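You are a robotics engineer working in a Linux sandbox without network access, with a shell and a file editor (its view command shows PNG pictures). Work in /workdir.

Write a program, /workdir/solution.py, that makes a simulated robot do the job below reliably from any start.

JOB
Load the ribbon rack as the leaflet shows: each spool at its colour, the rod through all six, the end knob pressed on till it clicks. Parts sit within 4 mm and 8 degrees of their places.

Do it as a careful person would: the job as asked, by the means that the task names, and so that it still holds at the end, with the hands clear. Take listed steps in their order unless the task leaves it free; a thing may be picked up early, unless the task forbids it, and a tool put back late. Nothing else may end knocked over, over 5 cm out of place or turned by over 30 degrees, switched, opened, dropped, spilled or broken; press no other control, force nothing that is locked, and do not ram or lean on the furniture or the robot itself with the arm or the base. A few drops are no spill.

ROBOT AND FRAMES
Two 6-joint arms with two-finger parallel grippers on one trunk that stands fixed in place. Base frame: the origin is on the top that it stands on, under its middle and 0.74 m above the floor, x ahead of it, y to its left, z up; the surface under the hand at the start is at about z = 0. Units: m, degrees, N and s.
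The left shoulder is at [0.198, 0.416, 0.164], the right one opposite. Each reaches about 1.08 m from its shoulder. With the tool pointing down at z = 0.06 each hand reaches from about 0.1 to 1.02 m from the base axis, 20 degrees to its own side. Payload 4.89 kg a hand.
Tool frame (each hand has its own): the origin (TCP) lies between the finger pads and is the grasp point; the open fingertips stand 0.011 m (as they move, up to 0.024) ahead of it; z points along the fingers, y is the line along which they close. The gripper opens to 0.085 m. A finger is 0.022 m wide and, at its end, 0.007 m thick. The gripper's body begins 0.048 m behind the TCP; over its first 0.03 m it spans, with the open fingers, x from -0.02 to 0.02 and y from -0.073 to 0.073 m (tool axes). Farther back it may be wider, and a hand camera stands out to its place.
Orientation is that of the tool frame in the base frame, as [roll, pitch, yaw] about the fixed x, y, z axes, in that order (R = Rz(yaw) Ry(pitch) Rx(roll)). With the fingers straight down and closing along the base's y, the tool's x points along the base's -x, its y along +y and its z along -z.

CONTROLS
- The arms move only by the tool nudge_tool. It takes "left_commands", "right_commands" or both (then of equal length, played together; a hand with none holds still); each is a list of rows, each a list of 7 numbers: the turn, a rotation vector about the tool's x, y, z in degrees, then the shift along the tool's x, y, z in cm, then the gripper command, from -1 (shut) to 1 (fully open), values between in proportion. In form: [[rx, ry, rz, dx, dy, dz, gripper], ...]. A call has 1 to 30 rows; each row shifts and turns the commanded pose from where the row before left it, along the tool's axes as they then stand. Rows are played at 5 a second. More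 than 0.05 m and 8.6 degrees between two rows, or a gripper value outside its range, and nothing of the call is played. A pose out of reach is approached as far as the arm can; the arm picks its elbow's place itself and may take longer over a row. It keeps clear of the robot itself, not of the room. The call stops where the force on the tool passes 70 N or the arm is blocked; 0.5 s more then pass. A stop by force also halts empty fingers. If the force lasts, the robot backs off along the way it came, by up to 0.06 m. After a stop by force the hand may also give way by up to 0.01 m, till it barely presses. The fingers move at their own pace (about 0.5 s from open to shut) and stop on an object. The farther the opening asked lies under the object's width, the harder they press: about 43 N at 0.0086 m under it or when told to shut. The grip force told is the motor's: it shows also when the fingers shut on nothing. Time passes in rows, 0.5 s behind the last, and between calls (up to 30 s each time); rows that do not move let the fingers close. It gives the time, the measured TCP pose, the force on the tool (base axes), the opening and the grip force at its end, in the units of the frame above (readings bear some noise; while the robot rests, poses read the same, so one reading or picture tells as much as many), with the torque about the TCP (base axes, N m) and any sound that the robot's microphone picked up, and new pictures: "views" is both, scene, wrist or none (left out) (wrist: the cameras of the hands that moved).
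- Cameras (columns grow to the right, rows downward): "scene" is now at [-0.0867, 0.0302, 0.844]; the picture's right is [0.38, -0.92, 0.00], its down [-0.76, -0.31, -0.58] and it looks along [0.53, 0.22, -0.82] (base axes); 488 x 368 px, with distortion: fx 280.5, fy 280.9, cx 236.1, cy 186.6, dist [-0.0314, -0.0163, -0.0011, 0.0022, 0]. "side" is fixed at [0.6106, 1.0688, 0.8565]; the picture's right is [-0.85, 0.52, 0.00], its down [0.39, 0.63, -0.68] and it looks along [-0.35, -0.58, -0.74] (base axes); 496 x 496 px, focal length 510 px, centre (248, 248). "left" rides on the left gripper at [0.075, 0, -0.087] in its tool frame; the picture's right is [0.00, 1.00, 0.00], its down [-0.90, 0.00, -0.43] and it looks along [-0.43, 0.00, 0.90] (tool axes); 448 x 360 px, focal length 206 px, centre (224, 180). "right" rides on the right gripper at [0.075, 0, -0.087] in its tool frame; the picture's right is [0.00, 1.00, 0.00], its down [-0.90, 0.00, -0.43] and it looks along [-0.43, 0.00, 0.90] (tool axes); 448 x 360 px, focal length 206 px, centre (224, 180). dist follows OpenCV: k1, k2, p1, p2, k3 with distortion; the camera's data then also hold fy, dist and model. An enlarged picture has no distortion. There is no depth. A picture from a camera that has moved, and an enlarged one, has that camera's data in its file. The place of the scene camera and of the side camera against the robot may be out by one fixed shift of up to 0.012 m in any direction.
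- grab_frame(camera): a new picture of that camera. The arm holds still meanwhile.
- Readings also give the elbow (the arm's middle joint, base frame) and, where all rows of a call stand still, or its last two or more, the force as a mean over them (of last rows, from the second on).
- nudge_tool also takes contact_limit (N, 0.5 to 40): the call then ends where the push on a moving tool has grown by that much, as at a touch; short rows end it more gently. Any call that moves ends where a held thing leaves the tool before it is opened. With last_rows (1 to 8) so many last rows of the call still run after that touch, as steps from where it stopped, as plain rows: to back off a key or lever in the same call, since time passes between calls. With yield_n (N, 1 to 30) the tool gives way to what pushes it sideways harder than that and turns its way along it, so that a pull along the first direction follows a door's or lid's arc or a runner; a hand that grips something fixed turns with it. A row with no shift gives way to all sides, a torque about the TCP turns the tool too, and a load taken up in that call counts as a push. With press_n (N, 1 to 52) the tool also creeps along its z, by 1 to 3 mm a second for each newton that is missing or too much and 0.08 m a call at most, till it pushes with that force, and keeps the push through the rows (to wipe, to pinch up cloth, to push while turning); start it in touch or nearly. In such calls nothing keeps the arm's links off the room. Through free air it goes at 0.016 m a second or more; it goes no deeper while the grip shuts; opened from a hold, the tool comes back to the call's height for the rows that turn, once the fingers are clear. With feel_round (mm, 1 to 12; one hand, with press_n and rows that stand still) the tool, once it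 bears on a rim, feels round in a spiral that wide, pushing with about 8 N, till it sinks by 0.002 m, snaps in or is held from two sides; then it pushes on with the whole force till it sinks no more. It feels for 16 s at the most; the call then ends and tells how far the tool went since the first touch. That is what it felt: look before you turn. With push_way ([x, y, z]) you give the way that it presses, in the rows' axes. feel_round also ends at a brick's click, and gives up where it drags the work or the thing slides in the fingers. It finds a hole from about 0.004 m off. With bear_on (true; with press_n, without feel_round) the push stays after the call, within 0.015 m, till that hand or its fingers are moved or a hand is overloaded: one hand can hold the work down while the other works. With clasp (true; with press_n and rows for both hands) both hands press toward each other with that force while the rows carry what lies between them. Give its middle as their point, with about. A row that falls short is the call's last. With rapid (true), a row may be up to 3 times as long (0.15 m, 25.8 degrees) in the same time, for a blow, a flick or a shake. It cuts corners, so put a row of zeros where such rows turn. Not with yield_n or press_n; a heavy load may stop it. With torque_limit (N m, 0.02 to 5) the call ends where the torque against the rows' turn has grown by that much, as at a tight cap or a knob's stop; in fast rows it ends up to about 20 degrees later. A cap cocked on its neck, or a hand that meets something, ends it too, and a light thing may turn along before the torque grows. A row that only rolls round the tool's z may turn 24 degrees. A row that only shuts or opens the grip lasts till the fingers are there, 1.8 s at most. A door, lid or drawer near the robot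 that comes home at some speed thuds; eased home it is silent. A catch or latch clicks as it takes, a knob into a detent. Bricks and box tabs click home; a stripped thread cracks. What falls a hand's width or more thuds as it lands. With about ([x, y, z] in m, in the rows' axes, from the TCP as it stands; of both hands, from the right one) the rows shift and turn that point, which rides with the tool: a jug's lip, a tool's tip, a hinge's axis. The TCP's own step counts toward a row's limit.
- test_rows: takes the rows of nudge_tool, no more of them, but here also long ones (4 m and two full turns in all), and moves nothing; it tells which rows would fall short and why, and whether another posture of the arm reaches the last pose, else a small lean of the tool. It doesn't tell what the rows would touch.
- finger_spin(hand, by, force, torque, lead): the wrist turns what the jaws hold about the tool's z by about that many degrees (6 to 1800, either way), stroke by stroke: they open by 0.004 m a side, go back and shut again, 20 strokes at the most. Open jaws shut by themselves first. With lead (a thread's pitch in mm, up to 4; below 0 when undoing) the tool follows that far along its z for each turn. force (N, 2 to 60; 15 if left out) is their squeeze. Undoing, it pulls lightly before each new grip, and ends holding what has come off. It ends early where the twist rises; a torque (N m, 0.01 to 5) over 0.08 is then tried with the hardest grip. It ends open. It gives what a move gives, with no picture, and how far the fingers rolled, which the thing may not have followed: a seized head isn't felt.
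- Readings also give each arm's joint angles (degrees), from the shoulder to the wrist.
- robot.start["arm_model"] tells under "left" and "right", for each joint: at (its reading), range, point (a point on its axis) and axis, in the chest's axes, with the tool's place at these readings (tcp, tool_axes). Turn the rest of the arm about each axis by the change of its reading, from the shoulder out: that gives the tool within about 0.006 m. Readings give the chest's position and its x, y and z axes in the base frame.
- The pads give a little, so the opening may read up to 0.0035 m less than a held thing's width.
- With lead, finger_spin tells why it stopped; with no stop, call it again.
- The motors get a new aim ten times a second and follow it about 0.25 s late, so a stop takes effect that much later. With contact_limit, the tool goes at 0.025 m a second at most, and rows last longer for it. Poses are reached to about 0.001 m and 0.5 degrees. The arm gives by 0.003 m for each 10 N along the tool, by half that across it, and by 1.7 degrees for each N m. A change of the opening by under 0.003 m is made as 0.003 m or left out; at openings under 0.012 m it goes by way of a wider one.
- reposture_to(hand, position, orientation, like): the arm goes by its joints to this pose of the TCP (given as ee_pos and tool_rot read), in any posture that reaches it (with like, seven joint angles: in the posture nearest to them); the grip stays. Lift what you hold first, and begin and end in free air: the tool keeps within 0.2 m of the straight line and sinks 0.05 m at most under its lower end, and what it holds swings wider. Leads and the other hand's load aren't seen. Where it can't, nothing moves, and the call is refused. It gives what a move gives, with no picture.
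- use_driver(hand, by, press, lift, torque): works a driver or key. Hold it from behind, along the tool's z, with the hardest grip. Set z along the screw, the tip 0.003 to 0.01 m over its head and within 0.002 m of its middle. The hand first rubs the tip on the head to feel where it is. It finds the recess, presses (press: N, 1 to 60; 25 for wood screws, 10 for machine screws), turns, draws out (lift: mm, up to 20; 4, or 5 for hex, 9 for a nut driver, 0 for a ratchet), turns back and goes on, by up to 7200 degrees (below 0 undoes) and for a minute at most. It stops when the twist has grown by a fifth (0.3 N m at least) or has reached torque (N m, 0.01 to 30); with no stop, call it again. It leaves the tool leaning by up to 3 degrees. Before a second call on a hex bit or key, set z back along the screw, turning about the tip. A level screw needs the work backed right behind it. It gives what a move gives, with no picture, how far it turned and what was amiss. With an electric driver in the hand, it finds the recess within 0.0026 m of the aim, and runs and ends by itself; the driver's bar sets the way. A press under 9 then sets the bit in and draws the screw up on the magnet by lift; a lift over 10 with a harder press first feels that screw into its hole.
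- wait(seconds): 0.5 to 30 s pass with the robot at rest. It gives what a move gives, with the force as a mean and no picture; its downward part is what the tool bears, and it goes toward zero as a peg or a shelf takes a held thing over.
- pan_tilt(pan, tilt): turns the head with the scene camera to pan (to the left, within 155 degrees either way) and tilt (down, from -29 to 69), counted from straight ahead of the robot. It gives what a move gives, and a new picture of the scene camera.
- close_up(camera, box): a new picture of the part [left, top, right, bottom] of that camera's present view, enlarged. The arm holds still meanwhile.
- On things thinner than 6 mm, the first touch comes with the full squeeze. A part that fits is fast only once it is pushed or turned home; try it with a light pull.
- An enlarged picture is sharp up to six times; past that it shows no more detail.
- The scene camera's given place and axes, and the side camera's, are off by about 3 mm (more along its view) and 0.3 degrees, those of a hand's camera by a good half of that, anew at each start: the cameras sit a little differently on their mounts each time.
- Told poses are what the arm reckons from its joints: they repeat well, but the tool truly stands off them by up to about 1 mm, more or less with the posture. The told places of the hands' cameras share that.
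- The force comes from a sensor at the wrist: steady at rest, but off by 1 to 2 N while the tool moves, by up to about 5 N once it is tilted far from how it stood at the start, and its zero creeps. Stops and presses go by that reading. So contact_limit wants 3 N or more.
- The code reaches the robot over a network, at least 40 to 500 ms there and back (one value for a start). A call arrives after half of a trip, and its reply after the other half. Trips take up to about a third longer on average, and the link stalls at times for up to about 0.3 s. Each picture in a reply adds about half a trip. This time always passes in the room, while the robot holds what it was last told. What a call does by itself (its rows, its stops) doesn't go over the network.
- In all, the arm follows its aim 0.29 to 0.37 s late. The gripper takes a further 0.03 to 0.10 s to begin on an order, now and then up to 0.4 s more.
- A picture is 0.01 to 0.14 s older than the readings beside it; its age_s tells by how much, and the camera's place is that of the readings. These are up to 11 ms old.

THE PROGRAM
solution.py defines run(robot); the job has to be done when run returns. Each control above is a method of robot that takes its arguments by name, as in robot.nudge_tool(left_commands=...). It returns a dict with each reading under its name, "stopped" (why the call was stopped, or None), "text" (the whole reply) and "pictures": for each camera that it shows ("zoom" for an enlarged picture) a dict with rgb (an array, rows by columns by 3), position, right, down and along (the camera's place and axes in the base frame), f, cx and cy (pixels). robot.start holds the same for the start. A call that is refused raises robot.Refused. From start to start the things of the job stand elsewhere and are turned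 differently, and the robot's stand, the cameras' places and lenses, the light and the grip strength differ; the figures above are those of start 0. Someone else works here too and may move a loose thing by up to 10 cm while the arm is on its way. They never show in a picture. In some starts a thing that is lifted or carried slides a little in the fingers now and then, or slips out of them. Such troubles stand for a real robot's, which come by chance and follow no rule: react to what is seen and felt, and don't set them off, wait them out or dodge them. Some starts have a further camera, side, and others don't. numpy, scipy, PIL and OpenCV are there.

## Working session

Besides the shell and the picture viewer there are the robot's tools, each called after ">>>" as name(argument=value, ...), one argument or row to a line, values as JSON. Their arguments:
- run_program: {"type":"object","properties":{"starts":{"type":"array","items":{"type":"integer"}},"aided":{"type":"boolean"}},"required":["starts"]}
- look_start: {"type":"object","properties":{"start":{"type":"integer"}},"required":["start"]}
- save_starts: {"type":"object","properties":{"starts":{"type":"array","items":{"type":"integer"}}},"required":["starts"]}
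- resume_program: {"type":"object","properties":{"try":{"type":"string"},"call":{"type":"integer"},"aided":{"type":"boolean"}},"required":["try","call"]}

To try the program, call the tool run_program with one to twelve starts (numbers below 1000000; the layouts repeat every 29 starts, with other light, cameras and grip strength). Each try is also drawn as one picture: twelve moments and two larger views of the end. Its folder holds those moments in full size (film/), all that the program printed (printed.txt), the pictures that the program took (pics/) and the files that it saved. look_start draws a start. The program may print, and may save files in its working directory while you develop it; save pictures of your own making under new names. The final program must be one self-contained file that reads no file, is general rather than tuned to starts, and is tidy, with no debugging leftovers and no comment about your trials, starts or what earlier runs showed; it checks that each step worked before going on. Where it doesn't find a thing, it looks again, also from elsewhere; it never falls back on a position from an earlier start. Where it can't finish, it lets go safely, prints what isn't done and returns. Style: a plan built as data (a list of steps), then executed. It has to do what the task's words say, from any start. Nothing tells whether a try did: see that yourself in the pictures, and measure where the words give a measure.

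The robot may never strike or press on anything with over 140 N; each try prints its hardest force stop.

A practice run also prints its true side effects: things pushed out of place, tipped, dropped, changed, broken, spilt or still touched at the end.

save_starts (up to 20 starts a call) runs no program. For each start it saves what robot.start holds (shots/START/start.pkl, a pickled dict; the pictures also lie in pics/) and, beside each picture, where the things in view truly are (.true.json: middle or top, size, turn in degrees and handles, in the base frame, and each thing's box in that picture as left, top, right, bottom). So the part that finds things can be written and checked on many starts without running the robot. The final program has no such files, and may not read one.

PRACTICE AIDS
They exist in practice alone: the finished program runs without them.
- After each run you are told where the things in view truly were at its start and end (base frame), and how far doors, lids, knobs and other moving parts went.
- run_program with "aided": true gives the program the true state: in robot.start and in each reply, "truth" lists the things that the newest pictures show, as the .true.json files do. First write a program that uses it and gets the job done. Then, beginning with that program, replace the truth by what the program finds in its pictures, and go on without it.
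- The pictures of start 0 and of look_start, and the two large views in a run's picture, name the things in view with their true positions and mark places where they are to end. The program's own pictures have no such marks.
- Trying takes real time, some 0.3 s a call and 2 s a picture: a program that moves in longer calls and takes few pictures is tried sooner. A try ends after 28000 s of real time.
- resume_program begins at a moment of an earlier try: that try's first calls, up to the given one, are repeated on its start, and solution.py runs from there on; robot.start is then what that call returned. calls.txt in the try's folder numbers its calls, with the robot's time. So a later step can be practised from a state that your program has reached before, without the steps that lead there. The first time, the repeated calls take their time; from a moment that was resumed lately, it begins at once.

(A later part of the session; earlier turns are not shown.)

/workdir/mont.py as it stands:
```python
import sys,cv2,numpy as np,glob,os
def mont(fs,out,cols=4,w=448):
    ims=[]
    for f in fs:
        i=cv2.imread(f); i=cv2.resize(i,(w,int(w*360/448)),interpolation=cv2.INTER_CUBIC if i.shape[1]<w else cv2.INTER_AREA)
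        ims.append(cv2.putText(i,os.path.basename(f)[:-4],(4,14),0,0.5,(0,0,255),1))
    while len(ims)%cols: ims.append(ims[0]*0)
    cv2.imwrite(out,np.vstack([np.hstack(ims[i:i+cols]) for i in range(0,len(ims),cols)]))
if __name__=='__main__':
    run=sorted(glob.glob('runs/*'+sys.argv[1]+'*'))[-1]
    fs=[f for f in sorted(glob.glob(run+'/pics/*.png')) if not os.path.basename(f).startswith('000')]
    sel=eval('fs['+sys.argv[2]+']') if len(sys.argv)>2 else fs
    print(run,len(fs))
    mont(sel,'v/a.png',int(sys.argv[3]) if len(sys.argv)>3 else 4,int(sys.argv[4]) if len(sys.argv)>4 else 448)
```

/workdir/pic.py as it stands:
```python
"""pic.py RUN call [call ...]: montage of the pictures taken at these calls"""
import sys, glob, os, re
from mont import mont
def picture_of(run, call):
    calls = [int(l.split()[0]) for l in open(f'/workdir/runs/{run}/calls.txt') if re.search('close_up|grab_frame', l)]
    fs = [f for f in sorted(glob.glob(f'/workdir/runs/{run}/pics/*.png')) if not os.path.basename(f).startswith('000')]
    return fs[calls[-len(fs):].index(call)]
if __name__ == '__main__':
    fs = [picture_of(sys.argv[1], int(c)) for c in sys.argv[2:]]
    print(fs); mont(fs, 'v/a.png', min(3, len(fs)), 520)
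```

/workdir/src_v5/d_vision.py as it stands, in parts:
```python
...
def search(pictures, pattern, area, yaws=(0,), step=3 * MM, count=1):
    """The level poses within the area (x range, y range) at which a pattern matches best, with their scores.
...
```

>>> run_program(
  starts=[1,7,7529,24,21,5333],
)

```text
start 1: the program ran to its end; ended at 1044 s after 590 calls; force stops 0; side effects: none; picture: runs/046_start1/film.png
truly, at the start (base frame, m): ribbon rack middle [0.311, -0.166, 0.04], turned -14.0 degrees; red ribbon spool middle [0.188, -0.589, 0.018], turned -24.0 degrees; orange ribbon spool middle [0.371, -0.031, 0.022], turned -89.0 degrees; yellow ribbon spool middle [0.198, -0.483, 0.021], turned 0.0 degrees; green ribbon spool middle [0.212, 0.09, 0.022], turned -73.0 degrees; blue ribbon spool middle [0.383, 0.052, 0.022], turned -117.0 degrees; purple ribbon spool middle [0.204, -0.034, 0.022], turned -121.0 degrees; spool rod middle [0.451, -0.453, 0.03], turned -179.0 degrees; rod end knob middle [0.463, -0.003, 0.02], turned -45.0 degrees; ribbon rack leaflet middle [0.622, -0.249, 0.142], turned -89.0 degrees; grey work board middle [0.463, -0.25, 0.005], turned -89.0 degrees; rod rest middle [0.45, -0.45, 0.02], turned -89.0 degrees; label feeder middle [0.293, 0.225, 0.038], turned -90.0 degrees; storage label middle [0.267, 0.225, 0.075], turned -90.0 degrees
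truly, at the end (base frame, m): ribbon rack middle [0.349, -0.247, 0.04], turned -90.0 degrees; red ribbon spool middle [0.355, -0.166, 0.051], turned 0.0 degrees; orange ribbon spool middle [0.355, -0.198, 0.051], turned 0.0 degrees; yellow ribbon spool middle [0.355, -0.23, 0.051], turned 0.0 degrees; green ribbon spool middle [0.355, -0.262, 0.051], turned -180.0 degrees; blue ribbon spool middle [0.355, -0.294, 0.051], turned -180.0 degrees; purple ribbon spool middle [0.355, -0.326, 0.051], turned -180.0 degrees; spool rod middle [0.355, -0.251, 0.053], turned -180.0 degrees; rod end knob middle [0.355, -0.128, 0.053], turned -180.0 degrees; storage label middle [0.267, 0.225, 0.075], turned -90.0 degrees; label feeder middle [0.293, 0.225, 0.038], turned -90.0 degrees; grey work board middle [0.463, -0.25, 0.005], turned -89.0 degrees; ribbon rack leaflet middle [0.622, -0.249, 0.142], turned -89.0 degrees; washing soda box middle [0.317, 0.365, 0.018], turned 3.0 degrees
Could not press the knob on at the red end: test drop.
Could not press the knob on at the red end: test drop.
Could not press the knob on at the red end: test drop.
Could not press the knob on at the red end: test drop.
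Could not press the knob on at the red end: test drop.
Could not press the knob on at the red end: test drop.
The rack is loaded and the knob has clicked.

start 7: the program ran to its end; ended at 1469 s after 710 calls; force stops 0; side effects: none; picture: runs/046_start7/film.png
truly, at the start (base frame, m): ribbon rack middle [0.322, -0.177, 0.04], turned -178.0 degrees; red ribbon spool middle [0.282, -0.535, 0.022], turned 109.0 degrees; orange ribbon spool middle [0.338, -0.026, 0.022], turned 25.0 degrees; yellow ribbon spool middle [0.162, -0.489, 0.022], turned -156.0 degrees; green ribbon spool middle [0.146, 0.059, 0.019], turned 138.0 degrees; blue ribbon spool middle [0.329, 0.115, 0.022], turned 22.0 degrees; purple ribbon spool middle [0.195, -0.04, 0.022], turned -122.0 degrees; spool rod middle [0.406, -0.428, 0.03], turned -180.0 degrees; rod end knob middle [0.411, 0.028, 0.02], turned 14.0 degrees; ribbon rack leaflet middle [0.578, -0.225, 0.142], turned -90.0 degrees; grey work board middle [0.42, -0.226, 0.005], turned -90.0 degrees; rod rest middle [0.406, -0.426, 0.02], turned -90.0 degrees
truly, at the end (base frame, m): ribbon rack middle [0.311, -0.224, 0.04], turned -90.0 degrees; red ribbon spool middle [0.317, -0.144, 0.05], turned 180.0 degrees; orange ribbon spool middle [0.317, -0.176, 0.05], turned 0.0 degrees; yellow ribbon spool middle [0.317, -0.208, 0.05], turned 0.0 degrees; green ribbon spool middle [0.317, -0.24, 0.051], turned 0.0 degrees; blue ribbon spool middle [0.316, -0.273, 0.051], turned 0.0 degrees; purple ribbon spool middle [0.316, -0.304, 0.05], turned 180.0 degrees; spool rod middle [0.401, -0.432, 0.03], turned -179.0 degrees; rod end knob middle [0.411, 0.028, 0.02], turned 14.0 degrees; ribbon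 rack leaflet middle [0.578, -0.225, 0.142], turned -90.0 degrees; grey work board middle [0.42, -0.226, 0.005], turned -90.0 degrees; rod rest middle [0.401, -0.426, 0.02], turned -89.0 degrees
Could not start the rod in the purple end: no hand has room to look.
Could not start the rod in the purple end: no hand has room to look.
Could not start the rod in the purple end: no hand has room to look.
Could not start the rod in the purple end: no hand has room to look.
Could not start the rod in the purple end: no hand has room to look.
Could not start the rod in the purple end: no hand has room to look.
Could not start the rod in the purple end: no hand has room to look.
Could not start the rod in the purple end: no hand has room to look.
Could not start the rod in the purple end: no hand has room to look.
Could not start the rod in the purple end: no hand has room to look.
Could not start the rod in the purple end: no hand has room to look.
Could not start the rod in the purple end: the right hand touched something on its way in.
Could not start the rod in the purple end: no hand has room to look.
Could not start the rod in the purple end: no hand has room to look.
Not done: the rod is not through; the knob has not clicked onto the rod.

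start 7529: the program ran to its end; ended at 1321 s after 750 calls; force stops 0; side effects: none; picture: runs/046_start7529/film.png
truly, at the start (base frame, m): ribbon rack middle [0.276, 0.374, 0.04], turned 2.0 degrees; red ribbon spool middle [0.208, 0.017, 0.022], turned -111.0 degrees; orange ribbon spool middle [0.372, 0.472, 0.022], turned 85.0 degrees; yellow ribbon spool middle [0.21, 0.222, 0.022], turned -48.0 degrees; green ribbon spool middle [0.217, 0.653, 0.022], turned -87.0 degrees; blue ribbon spool middle [0.33, 0.68, 0.022], turned -51.0 degrees; purple ribbon spool middle [0.226, 0.471, 0.022], turned 104.0 degrees; spool rod middle [0.407, 0.139, 0.03], turned -177.0 degrees; rod end knob middle [0.383, 0.598, 0.02], turned 12.0 degrees; storage label middle [0.267, 0.825, 0.075], turned -90.0 degrees; label feeder middle [0.293, 0.825, 0.038], turned -90.0 degrees; washing soda box middle [0.317, 0.965, 0.018], turned 3.0 degrees; rod rest middle [0.406, 0.141, 0.02], turned -87.0 degrees; liner box middle [0.317, 1.05, 0.02], turned -2.0 degrees; polishing cloth middle [0.285, -0.185, 0.019], its own corners [[0.326, -0.287, 0.002], [0.292, -0.167, 0.001], [0.291, -0.086, 0.001], [0.172, -0.256, 0.001]], 35% lying open; ribbon rack leaflet middle [0.57, 0.349, 0.142], turned -87.0 degrees
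truly, at the end (base frame, m): ribbon rack middle [0.336, 0.315, 0.04], turned -99.0 degrees; red ribbon spool middle [0.354, 0.394, 0.051], turned -9.0 degrees; orange ribbon spool middle [0.349, 0.362, 0.051], turned 171.0 degrees; yellow ribbon spool middle [0.344, 0.33, 0.051], turned 171.0 degrees; green ribbon spool middle [0.339, 0.298, 0.051], turned 171.0 degrees; blue ribbon spool middle [0.334, 0.267, 0.051], turned -9.0 degrees; purple ribbon spool middle [0.329, 0.235, 0.051], turned -9.0 degrees; spool rod middle [0.341, 0.309, 0.053], turned 171.0 degrees; rod end knob middle [0.36, 0.43, 0.053], turned -9.0 degrees; ribbon rack leaflet middle [0.57, 0.349, 0.142], turned -87.0 degrees; grey work board middle [0.412, 0.342, 0.005], turned -87.0 degrees; rod rest middle [0.406, 0.141, 0.02], turned -87.0 degrees; polishing cloth middle [0.285, -0.185, 0.019], its own corners [[0.326, -0.287, 0.002], [0.292, -0.167, 0.001], [0.291, -0.086, 0.001], [0.172, -0.256, 0.001]], 35% lying open
Could not check the right camera: the right hand finds no free way.
Could not put the yellow spool at its dot: the yellow spool has slipped out of the fingers.
Could not press the knob on at the red end: test drop.
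Could not press the knob on at the red end: test drop.
Could not press the knob on at the red end: test drop.
Could not press the knob on at the red end: test drop.
Could not press the knob on at the red end: test drop.
Could not press the knob on at the red end: test drop.
Could not press the knob on at the red end: the knob is not where it was.
Could not press the knob on at the red end: the knob is not where it was.
Could not press the knob on at the red end: the knob is not where it was.
The rack is loaded and the knob has clicked.

start 24: the program ran to its end; ended at 1106 s after 596 calls; force stops 0; side effects: none; picture: runs/046_start24/film.png
truly, at the start (base frame, m): ribbon rack middle [0.334, 0.07, 0.04], turned -91.0 degrees; red ribbon spool middle [0.225, -0.2, 0.022], turned -147.0 degrees; orange ribbon spool middle [0.373, 0.284, 0.022], turned 51.0 degrees; yellow ribbon spool middle [0.197, -0.102, 0.022], turned -5.0 degrees; green ribbon spool middle [0.214, 0.351, 0.022], turned -27.0 degrees; blue ribbon spool middle [0.377, 0.369, 0.022], turned -91.0 degrees; purple ribbon spool middle [0.184, 0.217, 0.018], turned -79.0 degrees; spool rod middle [0.441, -0.155, 0.03], turned 179.0 degrees; rod end knob middle [0.416, 0.177, 0.02], turned 36.0 degrees; grey work board middle [0.46, 0.047, 0.005], turned -91.0 degrees; ribbon rack leaflet middle [0.619, 0.043, 0.142], turned -91.0 degrees; carton leaflet middle [0.516, 0.84, 0.133], turned -90.0 degrees; rod rest middle [0.44, -0.153, 0.02], turned -91.0 degrees; storage label middle [0.267, 0.525, 0.075], turned -90.0 degrees; label feeder middle [0.293, 0.525, 0.038], turned -90.0 degrees; washing soda box middle [0.317, 0.665, 0.018], turned 3.0 degrees
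truly, at the end (base frame, m): ribbon rack middle [0.334, 0.072, 0.04], turned -91.0 degrees; red ribbon spool middle [0.342, 0.153, 0.051], turned -1.0 degrees; orange ribbon spool middle [0.341, 0.121, 0.051], turned 179.0 degrees; yellow ribbon spool middle [0.34, 0.089, 0.051], turned 179.0 degrees; green ribbon spool middle [0.34, 0.057, 0.051], turned 179.0 degrees; blue ribbon spool middle [0.339, 0.025, 0.051], turned 179.0 degrees; purple ribbon spool middle [0.338, -0.007, 0.051], turned -1.0 degrees; spool rod middle [0.34, 0.068, 0.053], turned 179.0 degrees; rod end knob middle [0.343, 0.19, 0.053], turned 179.0 degrees; ribbon rack leaflet middle [0.619, 0.043, 0.142], turned -91.0 degrees; rod rest middle [0.441, -0.153, 0.02], turned -91.0 degrees; grey work board middle [0.46, 0.047, 0.005], turned -91.0 degrees
Could not put the orange spool at its dot: the left fingers shut to 0 mm, not to 56 mm.
Could not press the knob on at the red end: test drop.
Could not press the knob on at the red end: test drop.
Could not press the knob on at the red end: test drop.
Could not press the knob on at the red end: test drop.
Could not press the knob on at the red end: test drop.
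Could not press the knob on at the red end: test drop.
The rack is loaded and the knob has clicked.

start 21: the program ran to its end; ended at 1101 s after 581 calls; force stops 0; side effects: none; picture: runs/046_start21/film.png
truly, at the start (base frame, m): ribbon rack middle [0.31, 0.338, 0.04], turned -89.0 degrees; red ribbon spool middle [0.208, -0.014, 0.022], turned -155.0 degrees; orange ribbon spool middle [0.361, 0.505, 0.022], turned -63.0 degrees; yellow ribbon spool middle [0.287, 0.112, 0.022], turned -115.0 degrees; green ribbon spool middle [0.228, 0.682, 0.022], turned -164.0 degrees; blue ribbon spool middle [0.34, 0.638, 0.022], turned -89.0 degrees; purple ribbon spool middle [0.208, 0.471, 0.022], turned -116.0 degrees; spool rod middle [0.426, 0.117, 0.03], turned -179.0 degrees; rod end knob middle [0.421, 0.588, 0.02], turned -71.0 degrees; storage label middle [0.267, 0.825, 0.075], turned -90.0 degrees; label feeder middle [0.293, 0.825, 0.038], turned -90.0 degrees; washing soda box middle [0.317, 0.965, 0.018], turned 3.0 degrees; rod rest middle [0.425, 0.12, 0.02], turned -89.0 degrees; liner box middle [0.317, 1.05, 0.02], turned -2.0 degrees; polishing cloth middle [0.285, -0.185, 0.019], its own corners [[0.326, -0.287, 0.002], [0.292, -0.167, 0.001], [0.291, -0.086, 0.001], [0.172, -0.256, 0.001]], 35% lying open; ribbon rack leaflet middle [0.595, 0.323, 0.142], turned -89.0 degrees
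truly, at the end (base frame, m): ribbon rack middle [0.344, 0.307, 0.04], turned -101.0 degrees; red ribbon spool middle [0.364, 0.385, 0.051], turned -10.0 degrees; orange ribbon spool middle [0.359, 0.354, 0.051], turned -10.0 degrees; yellow ribbon spool middle [0.353, 0.323, 0.051], turned -10.0 degrees; green ribbon spool middle [0.347, 0.289, 0.051], turned 170.0 degrees; blue ribbon spool middle [0.341, 0.258, 0.051], turned 170.0 degrees; purple ribbon spool middle [0.335, 0.228, 0.051], turned 170.0 degrees; spool rod middle [0.349, 0.302, 0.053], turned 170.0 degrees; rod end knob middle [0.371, 0.422, 0.053], turned 170.0 degrees; ribbon rack leaflet middle [0.595, 0.323, 0.142], turned -89.0 degrees; grey work board middle [0.436, 0.32, 0.005], turned -89.0 degrees; polishing cloth middle [0.285, -0.185, 0.019], its own corners [[0.326, -0.287, 0.002], [0.292, -0.167, 0.001], [0.291, -0.086, 0.001], [0.172, -0.256, 0.001]], 35% lying open; rod rest middle [0.426, 0.12, 0.02], turned -89.0 degrees
Could not press the knob on at the red end: test drop.
Could not press the knob on at the red end: test drop.
Could not press the knob on at the red end: test drop.
Could not press the knob on at the red end: test drop.
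Could not press the knob on at the red end: test drop.
Could not press the knob on at the red end: test drop.
The rack is loaded and the knob has clicked.

start 5333: the program ran to its end; ended at 1689 s after 767 calls; force stops 0; side effects: none; picture: runs/046_start5333/film.png
truly, at the start (base frame, m): ribbon rack middle [0.335, 0.359, 0.04], turned -91.0 degrees; red ribbon spool middle [0.289, 0.076, 0.022], turned -140.0 degrees; orange ribbon spool middle [0.364, 0.529, 0.022], turned -69.0 degrees; yellow ribbon spool middle [0.293, 0.183, 0.022], turned 163.0 degrees; green ribbon spool middle [0.216, 0.664, 0.022], turned -121.0 degrees; blue ribbon spool middle [0.379, 0.658, 0.022], turned -91.0 degrees; purple ribbon spool middle [0.253, 0.577, 0.022], turned 166.0 degrees; spool rod middle [0.441, 0.134, 0.03], turned 179.0 degrees; rod end knob middle [0.435, 0.586, 0.02], turned 112.0 degrees; rod rest middle [0.44, 0.136, 0.02], turned -91.0 degrees; storage label middle [0.267, 0.825, 0.075], turned -90.0 degrees; ribbon rack leaflet middle [0.619, 0.332, 0.142], turned -91.0 degrees; label feeder middle [0.293, 0.825, 0.038], turned -90.0 degrees; washing soda box middle [0.317, 0.965, 0.018], turned 3.0 degrees; grey work board middle [0.46, 0.336, 0.005], turned -91.0 degrees; liner box middle [0.317, 1.05, 0.02], turned -2.0 degrees
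truly, at the end (base frame, m): ribbon rack middle [0.335, 0.362, 0.04], turned -92.0 degrees; red ribbon spool middle [0.343, 0.442, 0.051], turned -1.0 degrees; orange ribbon spool middle [0.342, 0.41, 0.051], turned -2.0 degrees; yellow ribbon spool middle [0.341, 0.378, 0.051], turned -1.0 degrees; green ribbon spool middle [0.34, 0.345, 0.051], turned 179.0 degrees; blue ribbon spool middle [0.339, 0.313, 0.051], turned 179.0 degrees; purple ribbon spool middle [0.339, 0.282, 0.051], turned -2.0 degrees; spool rod middle [0.341, 0.357, 0.053], turned 178.0 degrees; rod end knob middle [0.344, 0.479, 0.053], turned -1.0 degrees; ribbon rack leaflet middle [0.619, 0.332, 0.142], turned -91.0 degrees; grey work board middle [0.46, 0.336, 0.005], turned -91.0 degrees; polishing cloth middle [0.285, -0.185, 0.019], its own corners [[0.326, -0.287, 0.002], [0.292, -0.167, 0.001], [0.291, -0.086, 0.001], [0.172, -0.256, 0.001]], 35% lying open; rod rest middle [0.44, 0.136, 0.02], turned -91.0 degrees
Could not put the orange spool at its dot: the orange spool has slipped out of the fingers.
Could not put the orange spool at its dot: the orange spool has slipped out of the fingers.
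Could not press the knob on at the red end: test drop.
Could not press the knob on at the red end: test drop.
Could not press the knob on at the red end: test drop.
Could not press the knob on at the red end: test drop.
Could not press the knob on at the red end: test drop.
Could not press the knob on at the red end: test drop.
Could not press the knob on at the red end: the knob does not stay in place.
Could not press the knob on at the red end: the knob does not stay in place.
Could not press the knob on at the red end: the knob does not stay in place.
The rack is loaded and the knob has clicked.
```

```bash
cd /workdir && grep -n "ROUTE" runs/046_*/log.txt | cut -c1-140 | head -50; grep -n -m1 -B14 "TROUBLE no hand has room to look" runs/046_start7/log.txt | cut -c1-170; ls runs/046_start7/*.pkl | head -16 | tail -5
```

```text
runs/046_start1/log.txt:320:ROUTE left 4 0.4s ends [20. 17.] least 12
runs/046_start1/log.txt:465:ROUTE right 4 0.2s ends [23. 27.] least 15
runs/046_start21/log.txt:29:ROUTE right 4 0.2s ends [34. 40.] least 15
runs/046_start21/log.txt:54:ROUTE right 4 0.2s ends [40. 40.] least 19
runs/046_start21/log.txt:197:ROUTE left 4 0.2s ends [40. 24.] least 16
runs/046_start21/log.txt:279:ROUTE left 4 0.5s ends [29. 26.] least 12
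runs/046_start7/log.txt:173:ROUTE right 4 0.4s ends [-6. 26.] least -6
runs/046_start7529/log.txt:29:ROUTE right None 0.6s ends [30. 40.] least None
runs/046_start7529/log.txt:31:ROUTE right None 0.6s ends [30. 40.] least None
runs/046_start7529/log.txt:96:ROUTE left 4 0.7s ends [-1. 20.] least -1
320-    fit [317.6, -275.9, 50.7] z[-0.016, -0.996, 0.091] yaw -90.6 moved [1.8, -2.6, 0.1] found [0.8]
321-    fit [315.6, -305.2, 50.5] z[0.003, -1.0, 0.015] yaw -90.0 moved [-0.1, 0.3, -0.1] found [0.51]
322-== start the rod in the purple end (call 251, cpu 15)
323-  #252 t=539.0   right x7 at [432.8, -430.4, 176.8] miss [-0.8, -0.3, -1.3] 0.27deg F [-0.3, 0.9, -0.4] w 68.4  
324-  #253 t=None close_up {'camera': 'right', 'box': [91, 24, 354, 235]}   
325-    locate rod: [405.3, -304.7, 29.9] z[-0.006, 1.0, 0.0] yaw 90.3 
326-  #254 t=541.2   right x1 at [432.8, -430.3, 176.9] miss [0.0, 0.1, 0.1] 0.16deg F [-0.5, 0.8, -0.3] w 30.4  
327-  #255 t=545.1   right x14 at [406.4, -480.5, 131.6] miss [0.1, 0.2, 0.2] 0.34deg F [0.2, 0.6, -0.2] w 30.4  
328-  #256 t=547.4  {'cl': 5.0} right x6 at [406.7, -480.5, 106.5] miss [0.4, 0.2, 0.1] 0.32deg F [0.9, 0.2, -0.2] w 30.4  
329-  #257 t=550.8  {'cl': 5.0} right x12 at [406.6, -480.6, 46.8] miss [0.3, 0.1, 0.4] 0.32deg F [0.7, 0.2, 0.1] w 30.4  
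330-  #258 t=552.4   right x1 at [406.4, -480.4, 46.9] miss [0.1, 0.3, 0.5] 0.32deg F [0.6, 0.4, 0.3] w 9.1  
331-  #259 t=553.9   right x2 at [406.4, -480.4, 76.3] miss [0.1, 0.3, -0.1] 0.23deg F [0.5, 0.3, -1.0] w 9.1  
332-  #260 t=556.0   right x5 at [315.5, -527.4, 99.5] miss [0.7, 0.6, -0.3] 0.32deg F [0.6, 0.3, -0.3] w 9.1  
333-  #261 t=558.5  {'cl': 5.0} right x6 at [314.8, -528.2, 70.3] miss [0.0, -0.2, 0.5] 0.20deg F [0.7, 0.3, -0.2] w 9.1  
334:!! TROUBLE no hand has room to look
runs/046_start7/state_216.pkl
runs/046_start7/state_249.pkl
runs/046_start7/state_251.pkl
runs/046_start7/state_261.pkl
runs/046_start7/state_270.pkl
```

```bash
cd /workdir && for s in 7529 5333; do grep -nE "TROUBLE|DROP|FREEING|locate knob" runs/046_start$s/log.txt | tail -42 | cut -c1-130; echo; done
```

```text
788:    locate knob: [397.1, 439.4, 20.0] z[0.799, 0.601, 0.0] yaw 37.0 
789:!! TROUBLE no hand has room to stand the knob on its rim
790:FREEING left rel [-133.   36.   11.] [-0.72  0.7   0.  ] along 0.05 lean 0
805:    locate knob: [373.5, 635.2, 20.0] z[0.766, 0.643, 0.0] yaw 40.0 
812:DROP at [-134.  -77.   36.] [ 0.95 -0.14  0.27] gap 21
814:!! TROUBLE test drop
856:    locate knob: [279.6, 437.1, 20.0] z[-0.709, 0.705, 0.0] yaw 135.2 
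873:    locate knob: [280.0, 436.8, 20.0] z[0.0, -0.0, -1.0] yaw 0.0 
876:    locate knob: [280.1, 436.7, 20.0] z[0.0, -0.0, -1.0] yaw 0.0 
877:!! TROUBLE no hand has room to stand the knob on its rim
880:    locate knob: [279.9, 436.8, 20.0] z[0.0, -0.0, -1.0] yaw 0.0 
881:!! TROUBLE no hand has room to stand the knob on its rim
882:FREEING left rel [-113.  -80.   11.] [ 0.  0. -1.] along 0.0 lean 15
897:    locate knob: [325.4, 600.3, 20.0] z[0.0, -0.0, -1.0] yaw 0.0 
904:DROP at [-123.   52.   27.] [-0.46  0.75 -0.47] gap 2
906:!! TROUBLE test drop
946:    locate knob: [407.3, 434.3, 20.0] z[0.0, -0.0, -1.0] yaw 0.0 
963:    locate knob: [405.8, 433.3, 20.0] z[0.896, 0.445, 0.0] yaw 26.4 
966:    locate knob: [405.2, 432.9, 20.0] z[0.896, 0.443, 0.0] yaw 26.3 
970:    locate knob: [408.1, 434.6, 20.0] z[-0.894, -0.447, 0.0] yaw -153.4 
973:    locate knob: None 
975:    locate knob: None 
976:!! TROUBLE the knob is not where it was
1016:    locate knob: [407.5, 434.0, 20.0] z[-0.048, 0.999, 0.0] yaw 92.7 
1033:    locate knob: [405.6, 433.2, 20.0] z[0.896, 0.445, 0.0] yaw 26.4 
1036:    locate knob: [405.5, 433.2, 20.0] z[0.896, 0.445, 0.0] yaw 26.4 
1040:    locate knob: None 
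1042:    locate knob: None 
1043:!! TROUBLE the knob is not where it was
1083:    locate knob: [407.5, 433.9, 20.0] z[0.0, -0.0, -1.0] yaw 0.0 
1100:    locate knob: [405.8, 433.4, 20.0] z[0.896, 0.444, 0.0] yaw 26.3 
1103:    locate knob: [405.4, 433.1, 20.0] z[0.896, 0.445, 0.0] yaw 26.4 
1107:    locate knob: None 
1109:    locate knob: None 
1110:!! TROUBLE the knob is not where it was
1150:    locate knob: [405.8, 433.3, 21.7] z[0.059, 0.705, 0.707] yaw 85.2 
1167:    locate knob: [405.8, 433.2, 20.0] z[0.896, 0.445, 0.0] yaw 26.4 
1170:    locate knob: [405.6, 433.2, 20.0] z[0.896, 0.444, 0.0] yaw 26.3 
1174:    locate knob: [408.0, 434.7, 20.0] z[-0.894, -0.448, 0.0] yaw -153.4 
1177:    locate knob: [408.4, 434.6, 20.0] z[-0.893, -0.45, 0.0] yaw -153.3 
1190:    locate knob: [241.6, 62.3, 20.0] z[0.871, 0.492, 0.0] yaw 29.5 
1193:    locate knob: [240.9, 62.2, 20.0] z[0.871, 0.49, 0.0] yaw 29.4 

973:!! TROUBLE the knob does not stay in place
1014:    locate knob: [398.1, 468.1, 20.0] z[-0.757, 0.653, 0.0] yaw 139.2 
1031:    locate knob: [399.7, 468.8, 20.0] z[-0.959, 0.285, 0.0] yaw 163.5 
1035:    locate knob: [393.9, 469.2, 21.7] z[0.674, -0.215, 0.707] yaw -17.7 
1038:    locate knob: [396.9, 469.5, 20.0] z[0.0, -0.0, -1.0] yaw 0.0 
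1041:    locate knob: [396.4, 469.9, 21.7] z[0.611, -0.356, 0.707] yaw -30.3 
1042:!! TROUBLE no hand has room to stand the knob on its rim
1045:    locate knob: [399.8, 468.8, 20.0] z[-0.944, 0.329, 0.0] yaw 160.8 
1048:    locate knob: [399.7, 468.8, 20.0] z[-0.945, 0.326, 0.0] yaw 161.0 
1051:    locate knob: [394.0, 469.0, 21.7] z[0.682, -0.188, 0.707] yaw -15.4 
1054:    locate knob: [397.1, 469.1, 20.0] z[-0.965, 0.263, 0.0] yaw 164.8 
1057:    locate knob: [394.3, 469.1, 21.7] z[0.673, -0.216, 0.707] yaw -17.8 
1060:    locate knob: [397.1, 469.4, 20.0] z[0.0, -0.0, -1.0] yaw 0.0 
1061:!! TROUBLE the knob does not stay in place
1103:    locate knob: [397.2, 468.7, 20.0] z[0.0, -0.0, -1.0] yaw 0.0 
1120:    locate knob: [399.7, 469.3, 20.0] z[-0.973, 0.23, 0.0] yaw 166.7 
1123:    locate knob: [399.7, 469.1, 20.0] z[-0.973, 0.23, 0.0] yaw 166.7 
1127:    locate knob: [394.1, 469.2, 21.7] z[0.667, -0.235, 0.707] yaw -19.4 
1130:    locate knob: [397.3, 469.3, 20.0] z[0.0, -0.0, -1.0] yaw 0.0 
1133:    locate knob: [396.1, 469.7, 21.7] z[0.624, -0.333, 0.707] yaw -28.1 
1134:!! TROUBLE no hand has room to stand the knob on its rim
1137:    locate knob: [399.7, 468.9, 20.0] z[-0.945, 0.328, 0.0] yaw 160.8 
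1140:    locate knob: [399.7, 468.7, 20.0] z[-0.944, 0.33, 0.0] yaw 160.7 
1143:    locate knob: [393.7, 469.2, 21.7] z[0.684, -0.178, 0.707] yaw -14.6 
1146:    locate knob: [397.2, 469.1, 20.0] z[0.0, -0.0, -1.0] yaw 0.0 
1149:    locate knob: [396.6, 470.0, 21.7] z[0.621, -0.338, 0.707] yaw -28.5 
1150:!! TROUBLE no hand has room to stand the knob on its rim
1153:    locate knob: [399.7, 468.8, 20.0] z[-0.953, 0.304, 0.0] yaw 162.3 
1156:    locate knob: [399.7, 468.6, 20.0] z[-0.944, 0.331, 0.0] yaw 160.7 
1159:    locate knob: [394.0, 469.3, 21.7] z[0.685, -0.175, 0.707] yaw -14.3 
1160:!! TROUBLE the knob does not stay in place
1202:    locate knob: [397.7, 468.3, 20.0] z[-0.742, 0.671, 0.0] yaw 137.9 
1219:    locate knob: [399.5, 468.7, 20.0] z[-0.954, 0.301, 0.0] yaw 162.5 
1223:    locate knob: [394.0, 469.1, 21.7] z[0.676, -0.209, 0.707] yaw -17.2 
1226:    locate knob: [397.1, 469.5, 20.0] z[0.0, -0.0, -1.0] yaw 0.0 
1229:    locate knob: [396.4, 469.9, 21.7] z[0.619, -0.342, 0.707] yaw -29.0 
1230:!! TROUBLE no hand has room to stand the knob on its rim
1233:    locate knob: [399.8, 468.7, 20.0] z[-0.946, 0.324, 0.0] yaw 161.1 
1236:    locate knob: [399.7, 468.7, 20.0] z[-0.944, 0.329, 0.0] yaw 160.8 
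1239:    locate knob: [394.0, 469.1, 21.7] z[0.683, -0.184, 0.707] yaw -15.1 
1242:    locate knob: [395.6, 469.4, 21.7] z[0.663, -0.246, 0.707] yaw -20.3 
1256:    locate knob: [401.6, 603.3, 20.0] z[0.49, -0.872, 0.0] yaw -60.7 
```

```bash
cd /workdir && python3 - <<'E'
import re
from pic import picture_of
from mont import mont
fs=[]
for run,lines in (('046_start7529',(966,970,973,1040)),('046_start5333',(1031,1035,1038,1041))):
    L=open(f'runs/{run}/log.txt').read().splitlines()
    for n in lines:
        c=int(re.search(r'#(\d+)',L[n-2]).group(1)); print(run,c,L[n-2][:80]); fs.append(picture_of(run,c))
mont(fs,'v/a.png',4,400)
E
sed -n 22,34p runs/046_start7529/log.txt | cut -c1-190;  sed -n 88,98p runs/046_start7529/log.txt | cut -c1-190; sed -n 166,175p runs/046_start7/log.txt | cut -c1-190
```

```text
046_start7529 601   #601 t=None close_up {'camera': 'left', 'box': [180, 91, 269, 163]}   
046_start7529 604   #604 t=None close_up {'camera': 'left', 'box': [169, 110, 259, 182]}   
046_start7529 606   #606 t=None close_up {'camera': 'left', 'box': [170, 108, 259, 180]}   
046_start7529 636   #636 t=None close_up {'camera': 'left', 'box': [161, 111, 250, 183]}   
046_start5333 610   #610 t=None close_up {'camera': 'left', 'box': [180, 90, 270, 162]}   
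046_start5333 613   #613 t=None close_up {'camera': 'left', 'box': [159, 114, 249, 186]}   
046_start5333 615   #615 t=None close_up {'camera': 'left', 'box': [204, 153, 294, 225]}   
046_start5333 617   #617 t=None close_up {'camera': 'left', 'box': [179, 214, 268, 286]}   
  #17 t=31.7   left x14 at [296.1, 356.1, 168.0] miss [0.0, -0.1, -0.8] 0.25deg F [-0.3, -0.1, -0.1] w 85.1  
  #18 t=None close_up {'camera': 'left', 'box': [141, 45, 322, 191]}   
  #19 t=36.8   left x21 at [250.6, 344.2, 169.2] miss [-0.3, 0.1, 0.4] 0.22deg F [-0.6, -0.1, 0.5] w 85.1  
  #20 t=None close_up {'camera': 'left', 'box': [108, 24, 327, 200]}   
    fit [276.0, 380.1, 9.0] z[0.0, 0.0, 1.0] yaw 1.9 moved [0.3, 1.0, -0.0] found 1.0 mount [0.78, -1.06, -0.64] [-0.06, -0.01, -0.02]
== check the right camera (call 20, cpu 1)
  #21 t=40.3   left x13 at [260.7, 149.4, 558.0] miss [-1.5, 1.0, 0.6] 0.00deg F [-0.7, 0.3, 0.2] w 85.1  
ROUTE right None 0.6s ends [30. 40.] least None
  #22 t=41.8   left x1 at [262.4, 148.3, 557.1] miss [0.2, -0.1, -0.3] 0.23deg F [-0.4, -0.1, 0.3] w 85.1  
ROUTE right None 0.6s ends [30. 40.] least None
!! TROUBLE the right hand finds no free way
== let go (call 22, cpu 3)
  #23 t=44.0 wait {'seconds': 1.0}   
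  #52 t=103.1   left x1 at [274.6, 543.9, 353.0] miss [0.1, -0.1, 0.0] 0.12deg F [-0.6, -0.3, 0.3] w 76.2  
  #53 t=105.4   left x8 at [280.1, 380.0, 130.0] miss [-0.7, 0.0, -0.5] 0.42deg F [-0.3, 0.5, 0.5] w 76.2  
  #54 t=None close_up {'camera': 'left', 'box': [70, 85, 293, 264]}   
    locate rack: [276.8, 379.9, 9.0] z[0.0, 0.0, 1.0] yaw 1.8 
  #55 t=107.2  {'cl': 5.0} left x5 at [282.5, 379.8, 105.9] miss [0.8, -0.2, 0.4] 0.11deg F [-0.6, 1.0, 0.5] w 76.2  
  #56 t=110.3  {'cl': 5.0} left x12 at [282.2, 380.3, 45.1] miss [0.5, 0.3, -0.4] 0.21deg F [-0.1, 1.0, 0.7] w 76.2  
  #57 t=112.0   left x1 at [282.0, 380.2, 45.2] miss [0.3, 0.2, -0.3] 0.11deg F [0.0, 0.5, 1.0] w 54.0  
  #58 t=112.9   left x1 at [282.0, 380.1, 65.4] miss [0.3, 0.1, -0.1] 0.11deg F [-0.7, 0.7, -2.0] w 54.0  
ROUTE left 4 0.7s ends [-1. 20.] least -1
  #59 t=118.8   left x22 at [340.4, 305.6, 70.9] miss [0.5, 0.3, 0.4] 0.20deg F [0.3, -1.6, -2.0] w 54.0  
  #60 t=120.3  {'cl': 4.0} left x4 at [340.0, 305.0, 52.8] miss [0.1, -0.3, -0.7] 0.20deg F [0.4, -0.7, -2.1] w 54.0  
  #124 t=264.2   right x19 at [170.4, -494.7, 119.2] miss [0.5, 0.0, 1.0] 0.08deg F [4.2, 1.1, -1.3] w 76.4  
  #125 t=None close_up {'camera': 'right', 'box': [164, 201, 292, 305]}   
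    locate yellow: [162.4, -489.4, 22.9] z[-0.002, -0.002, -1.0] yaw -0.0 
  #126 t=267.1  {'cl': 5.0} right x6 at [171.2, -493.2, 94.1] miss [-0.4, 0.3, 0.3] 0.27deg F [3.7, 1.6, -0.2] w 76.4  
  #127 t=270.6  {'cl': 5.0} right x12 at [171.0, -493.6, 33.4] miss [-0.6, -0.1, -0.4] 0.27deg F [3.2, 1.8, -0.1] w 76.4  
  #128 t=272.6   right x1 at [171.0, -493.6, 33.6] miss [-0.6, -0.1, -0.2] 0.21deg F [3.5, 1.9, 0.3] w 55.6  
  #129 t=274.1   right x2 at [170.9, -493.4, 68.4] miss [-0.7, 0.1, -0.4] 0.21deg F [4.0, 1.7, -1.0] w 55.6  
ROUTE right 4 0.4s ends [-6. 26.] least -6
  #130 t=281.7   right x30 at [332.9, -24.1, 214.2] miss [-1.2, 0.8, -1.5] 0.20deg F [2.5, 1.0, -1.0] w 55.6  
  #131 t=284.1   right x6 at [315.6, -9.3, 70.3] miss [-0.9, 0.2, -1.7] 0.20deg F [2.3, 1.1, -0.4] w 55.6  
```

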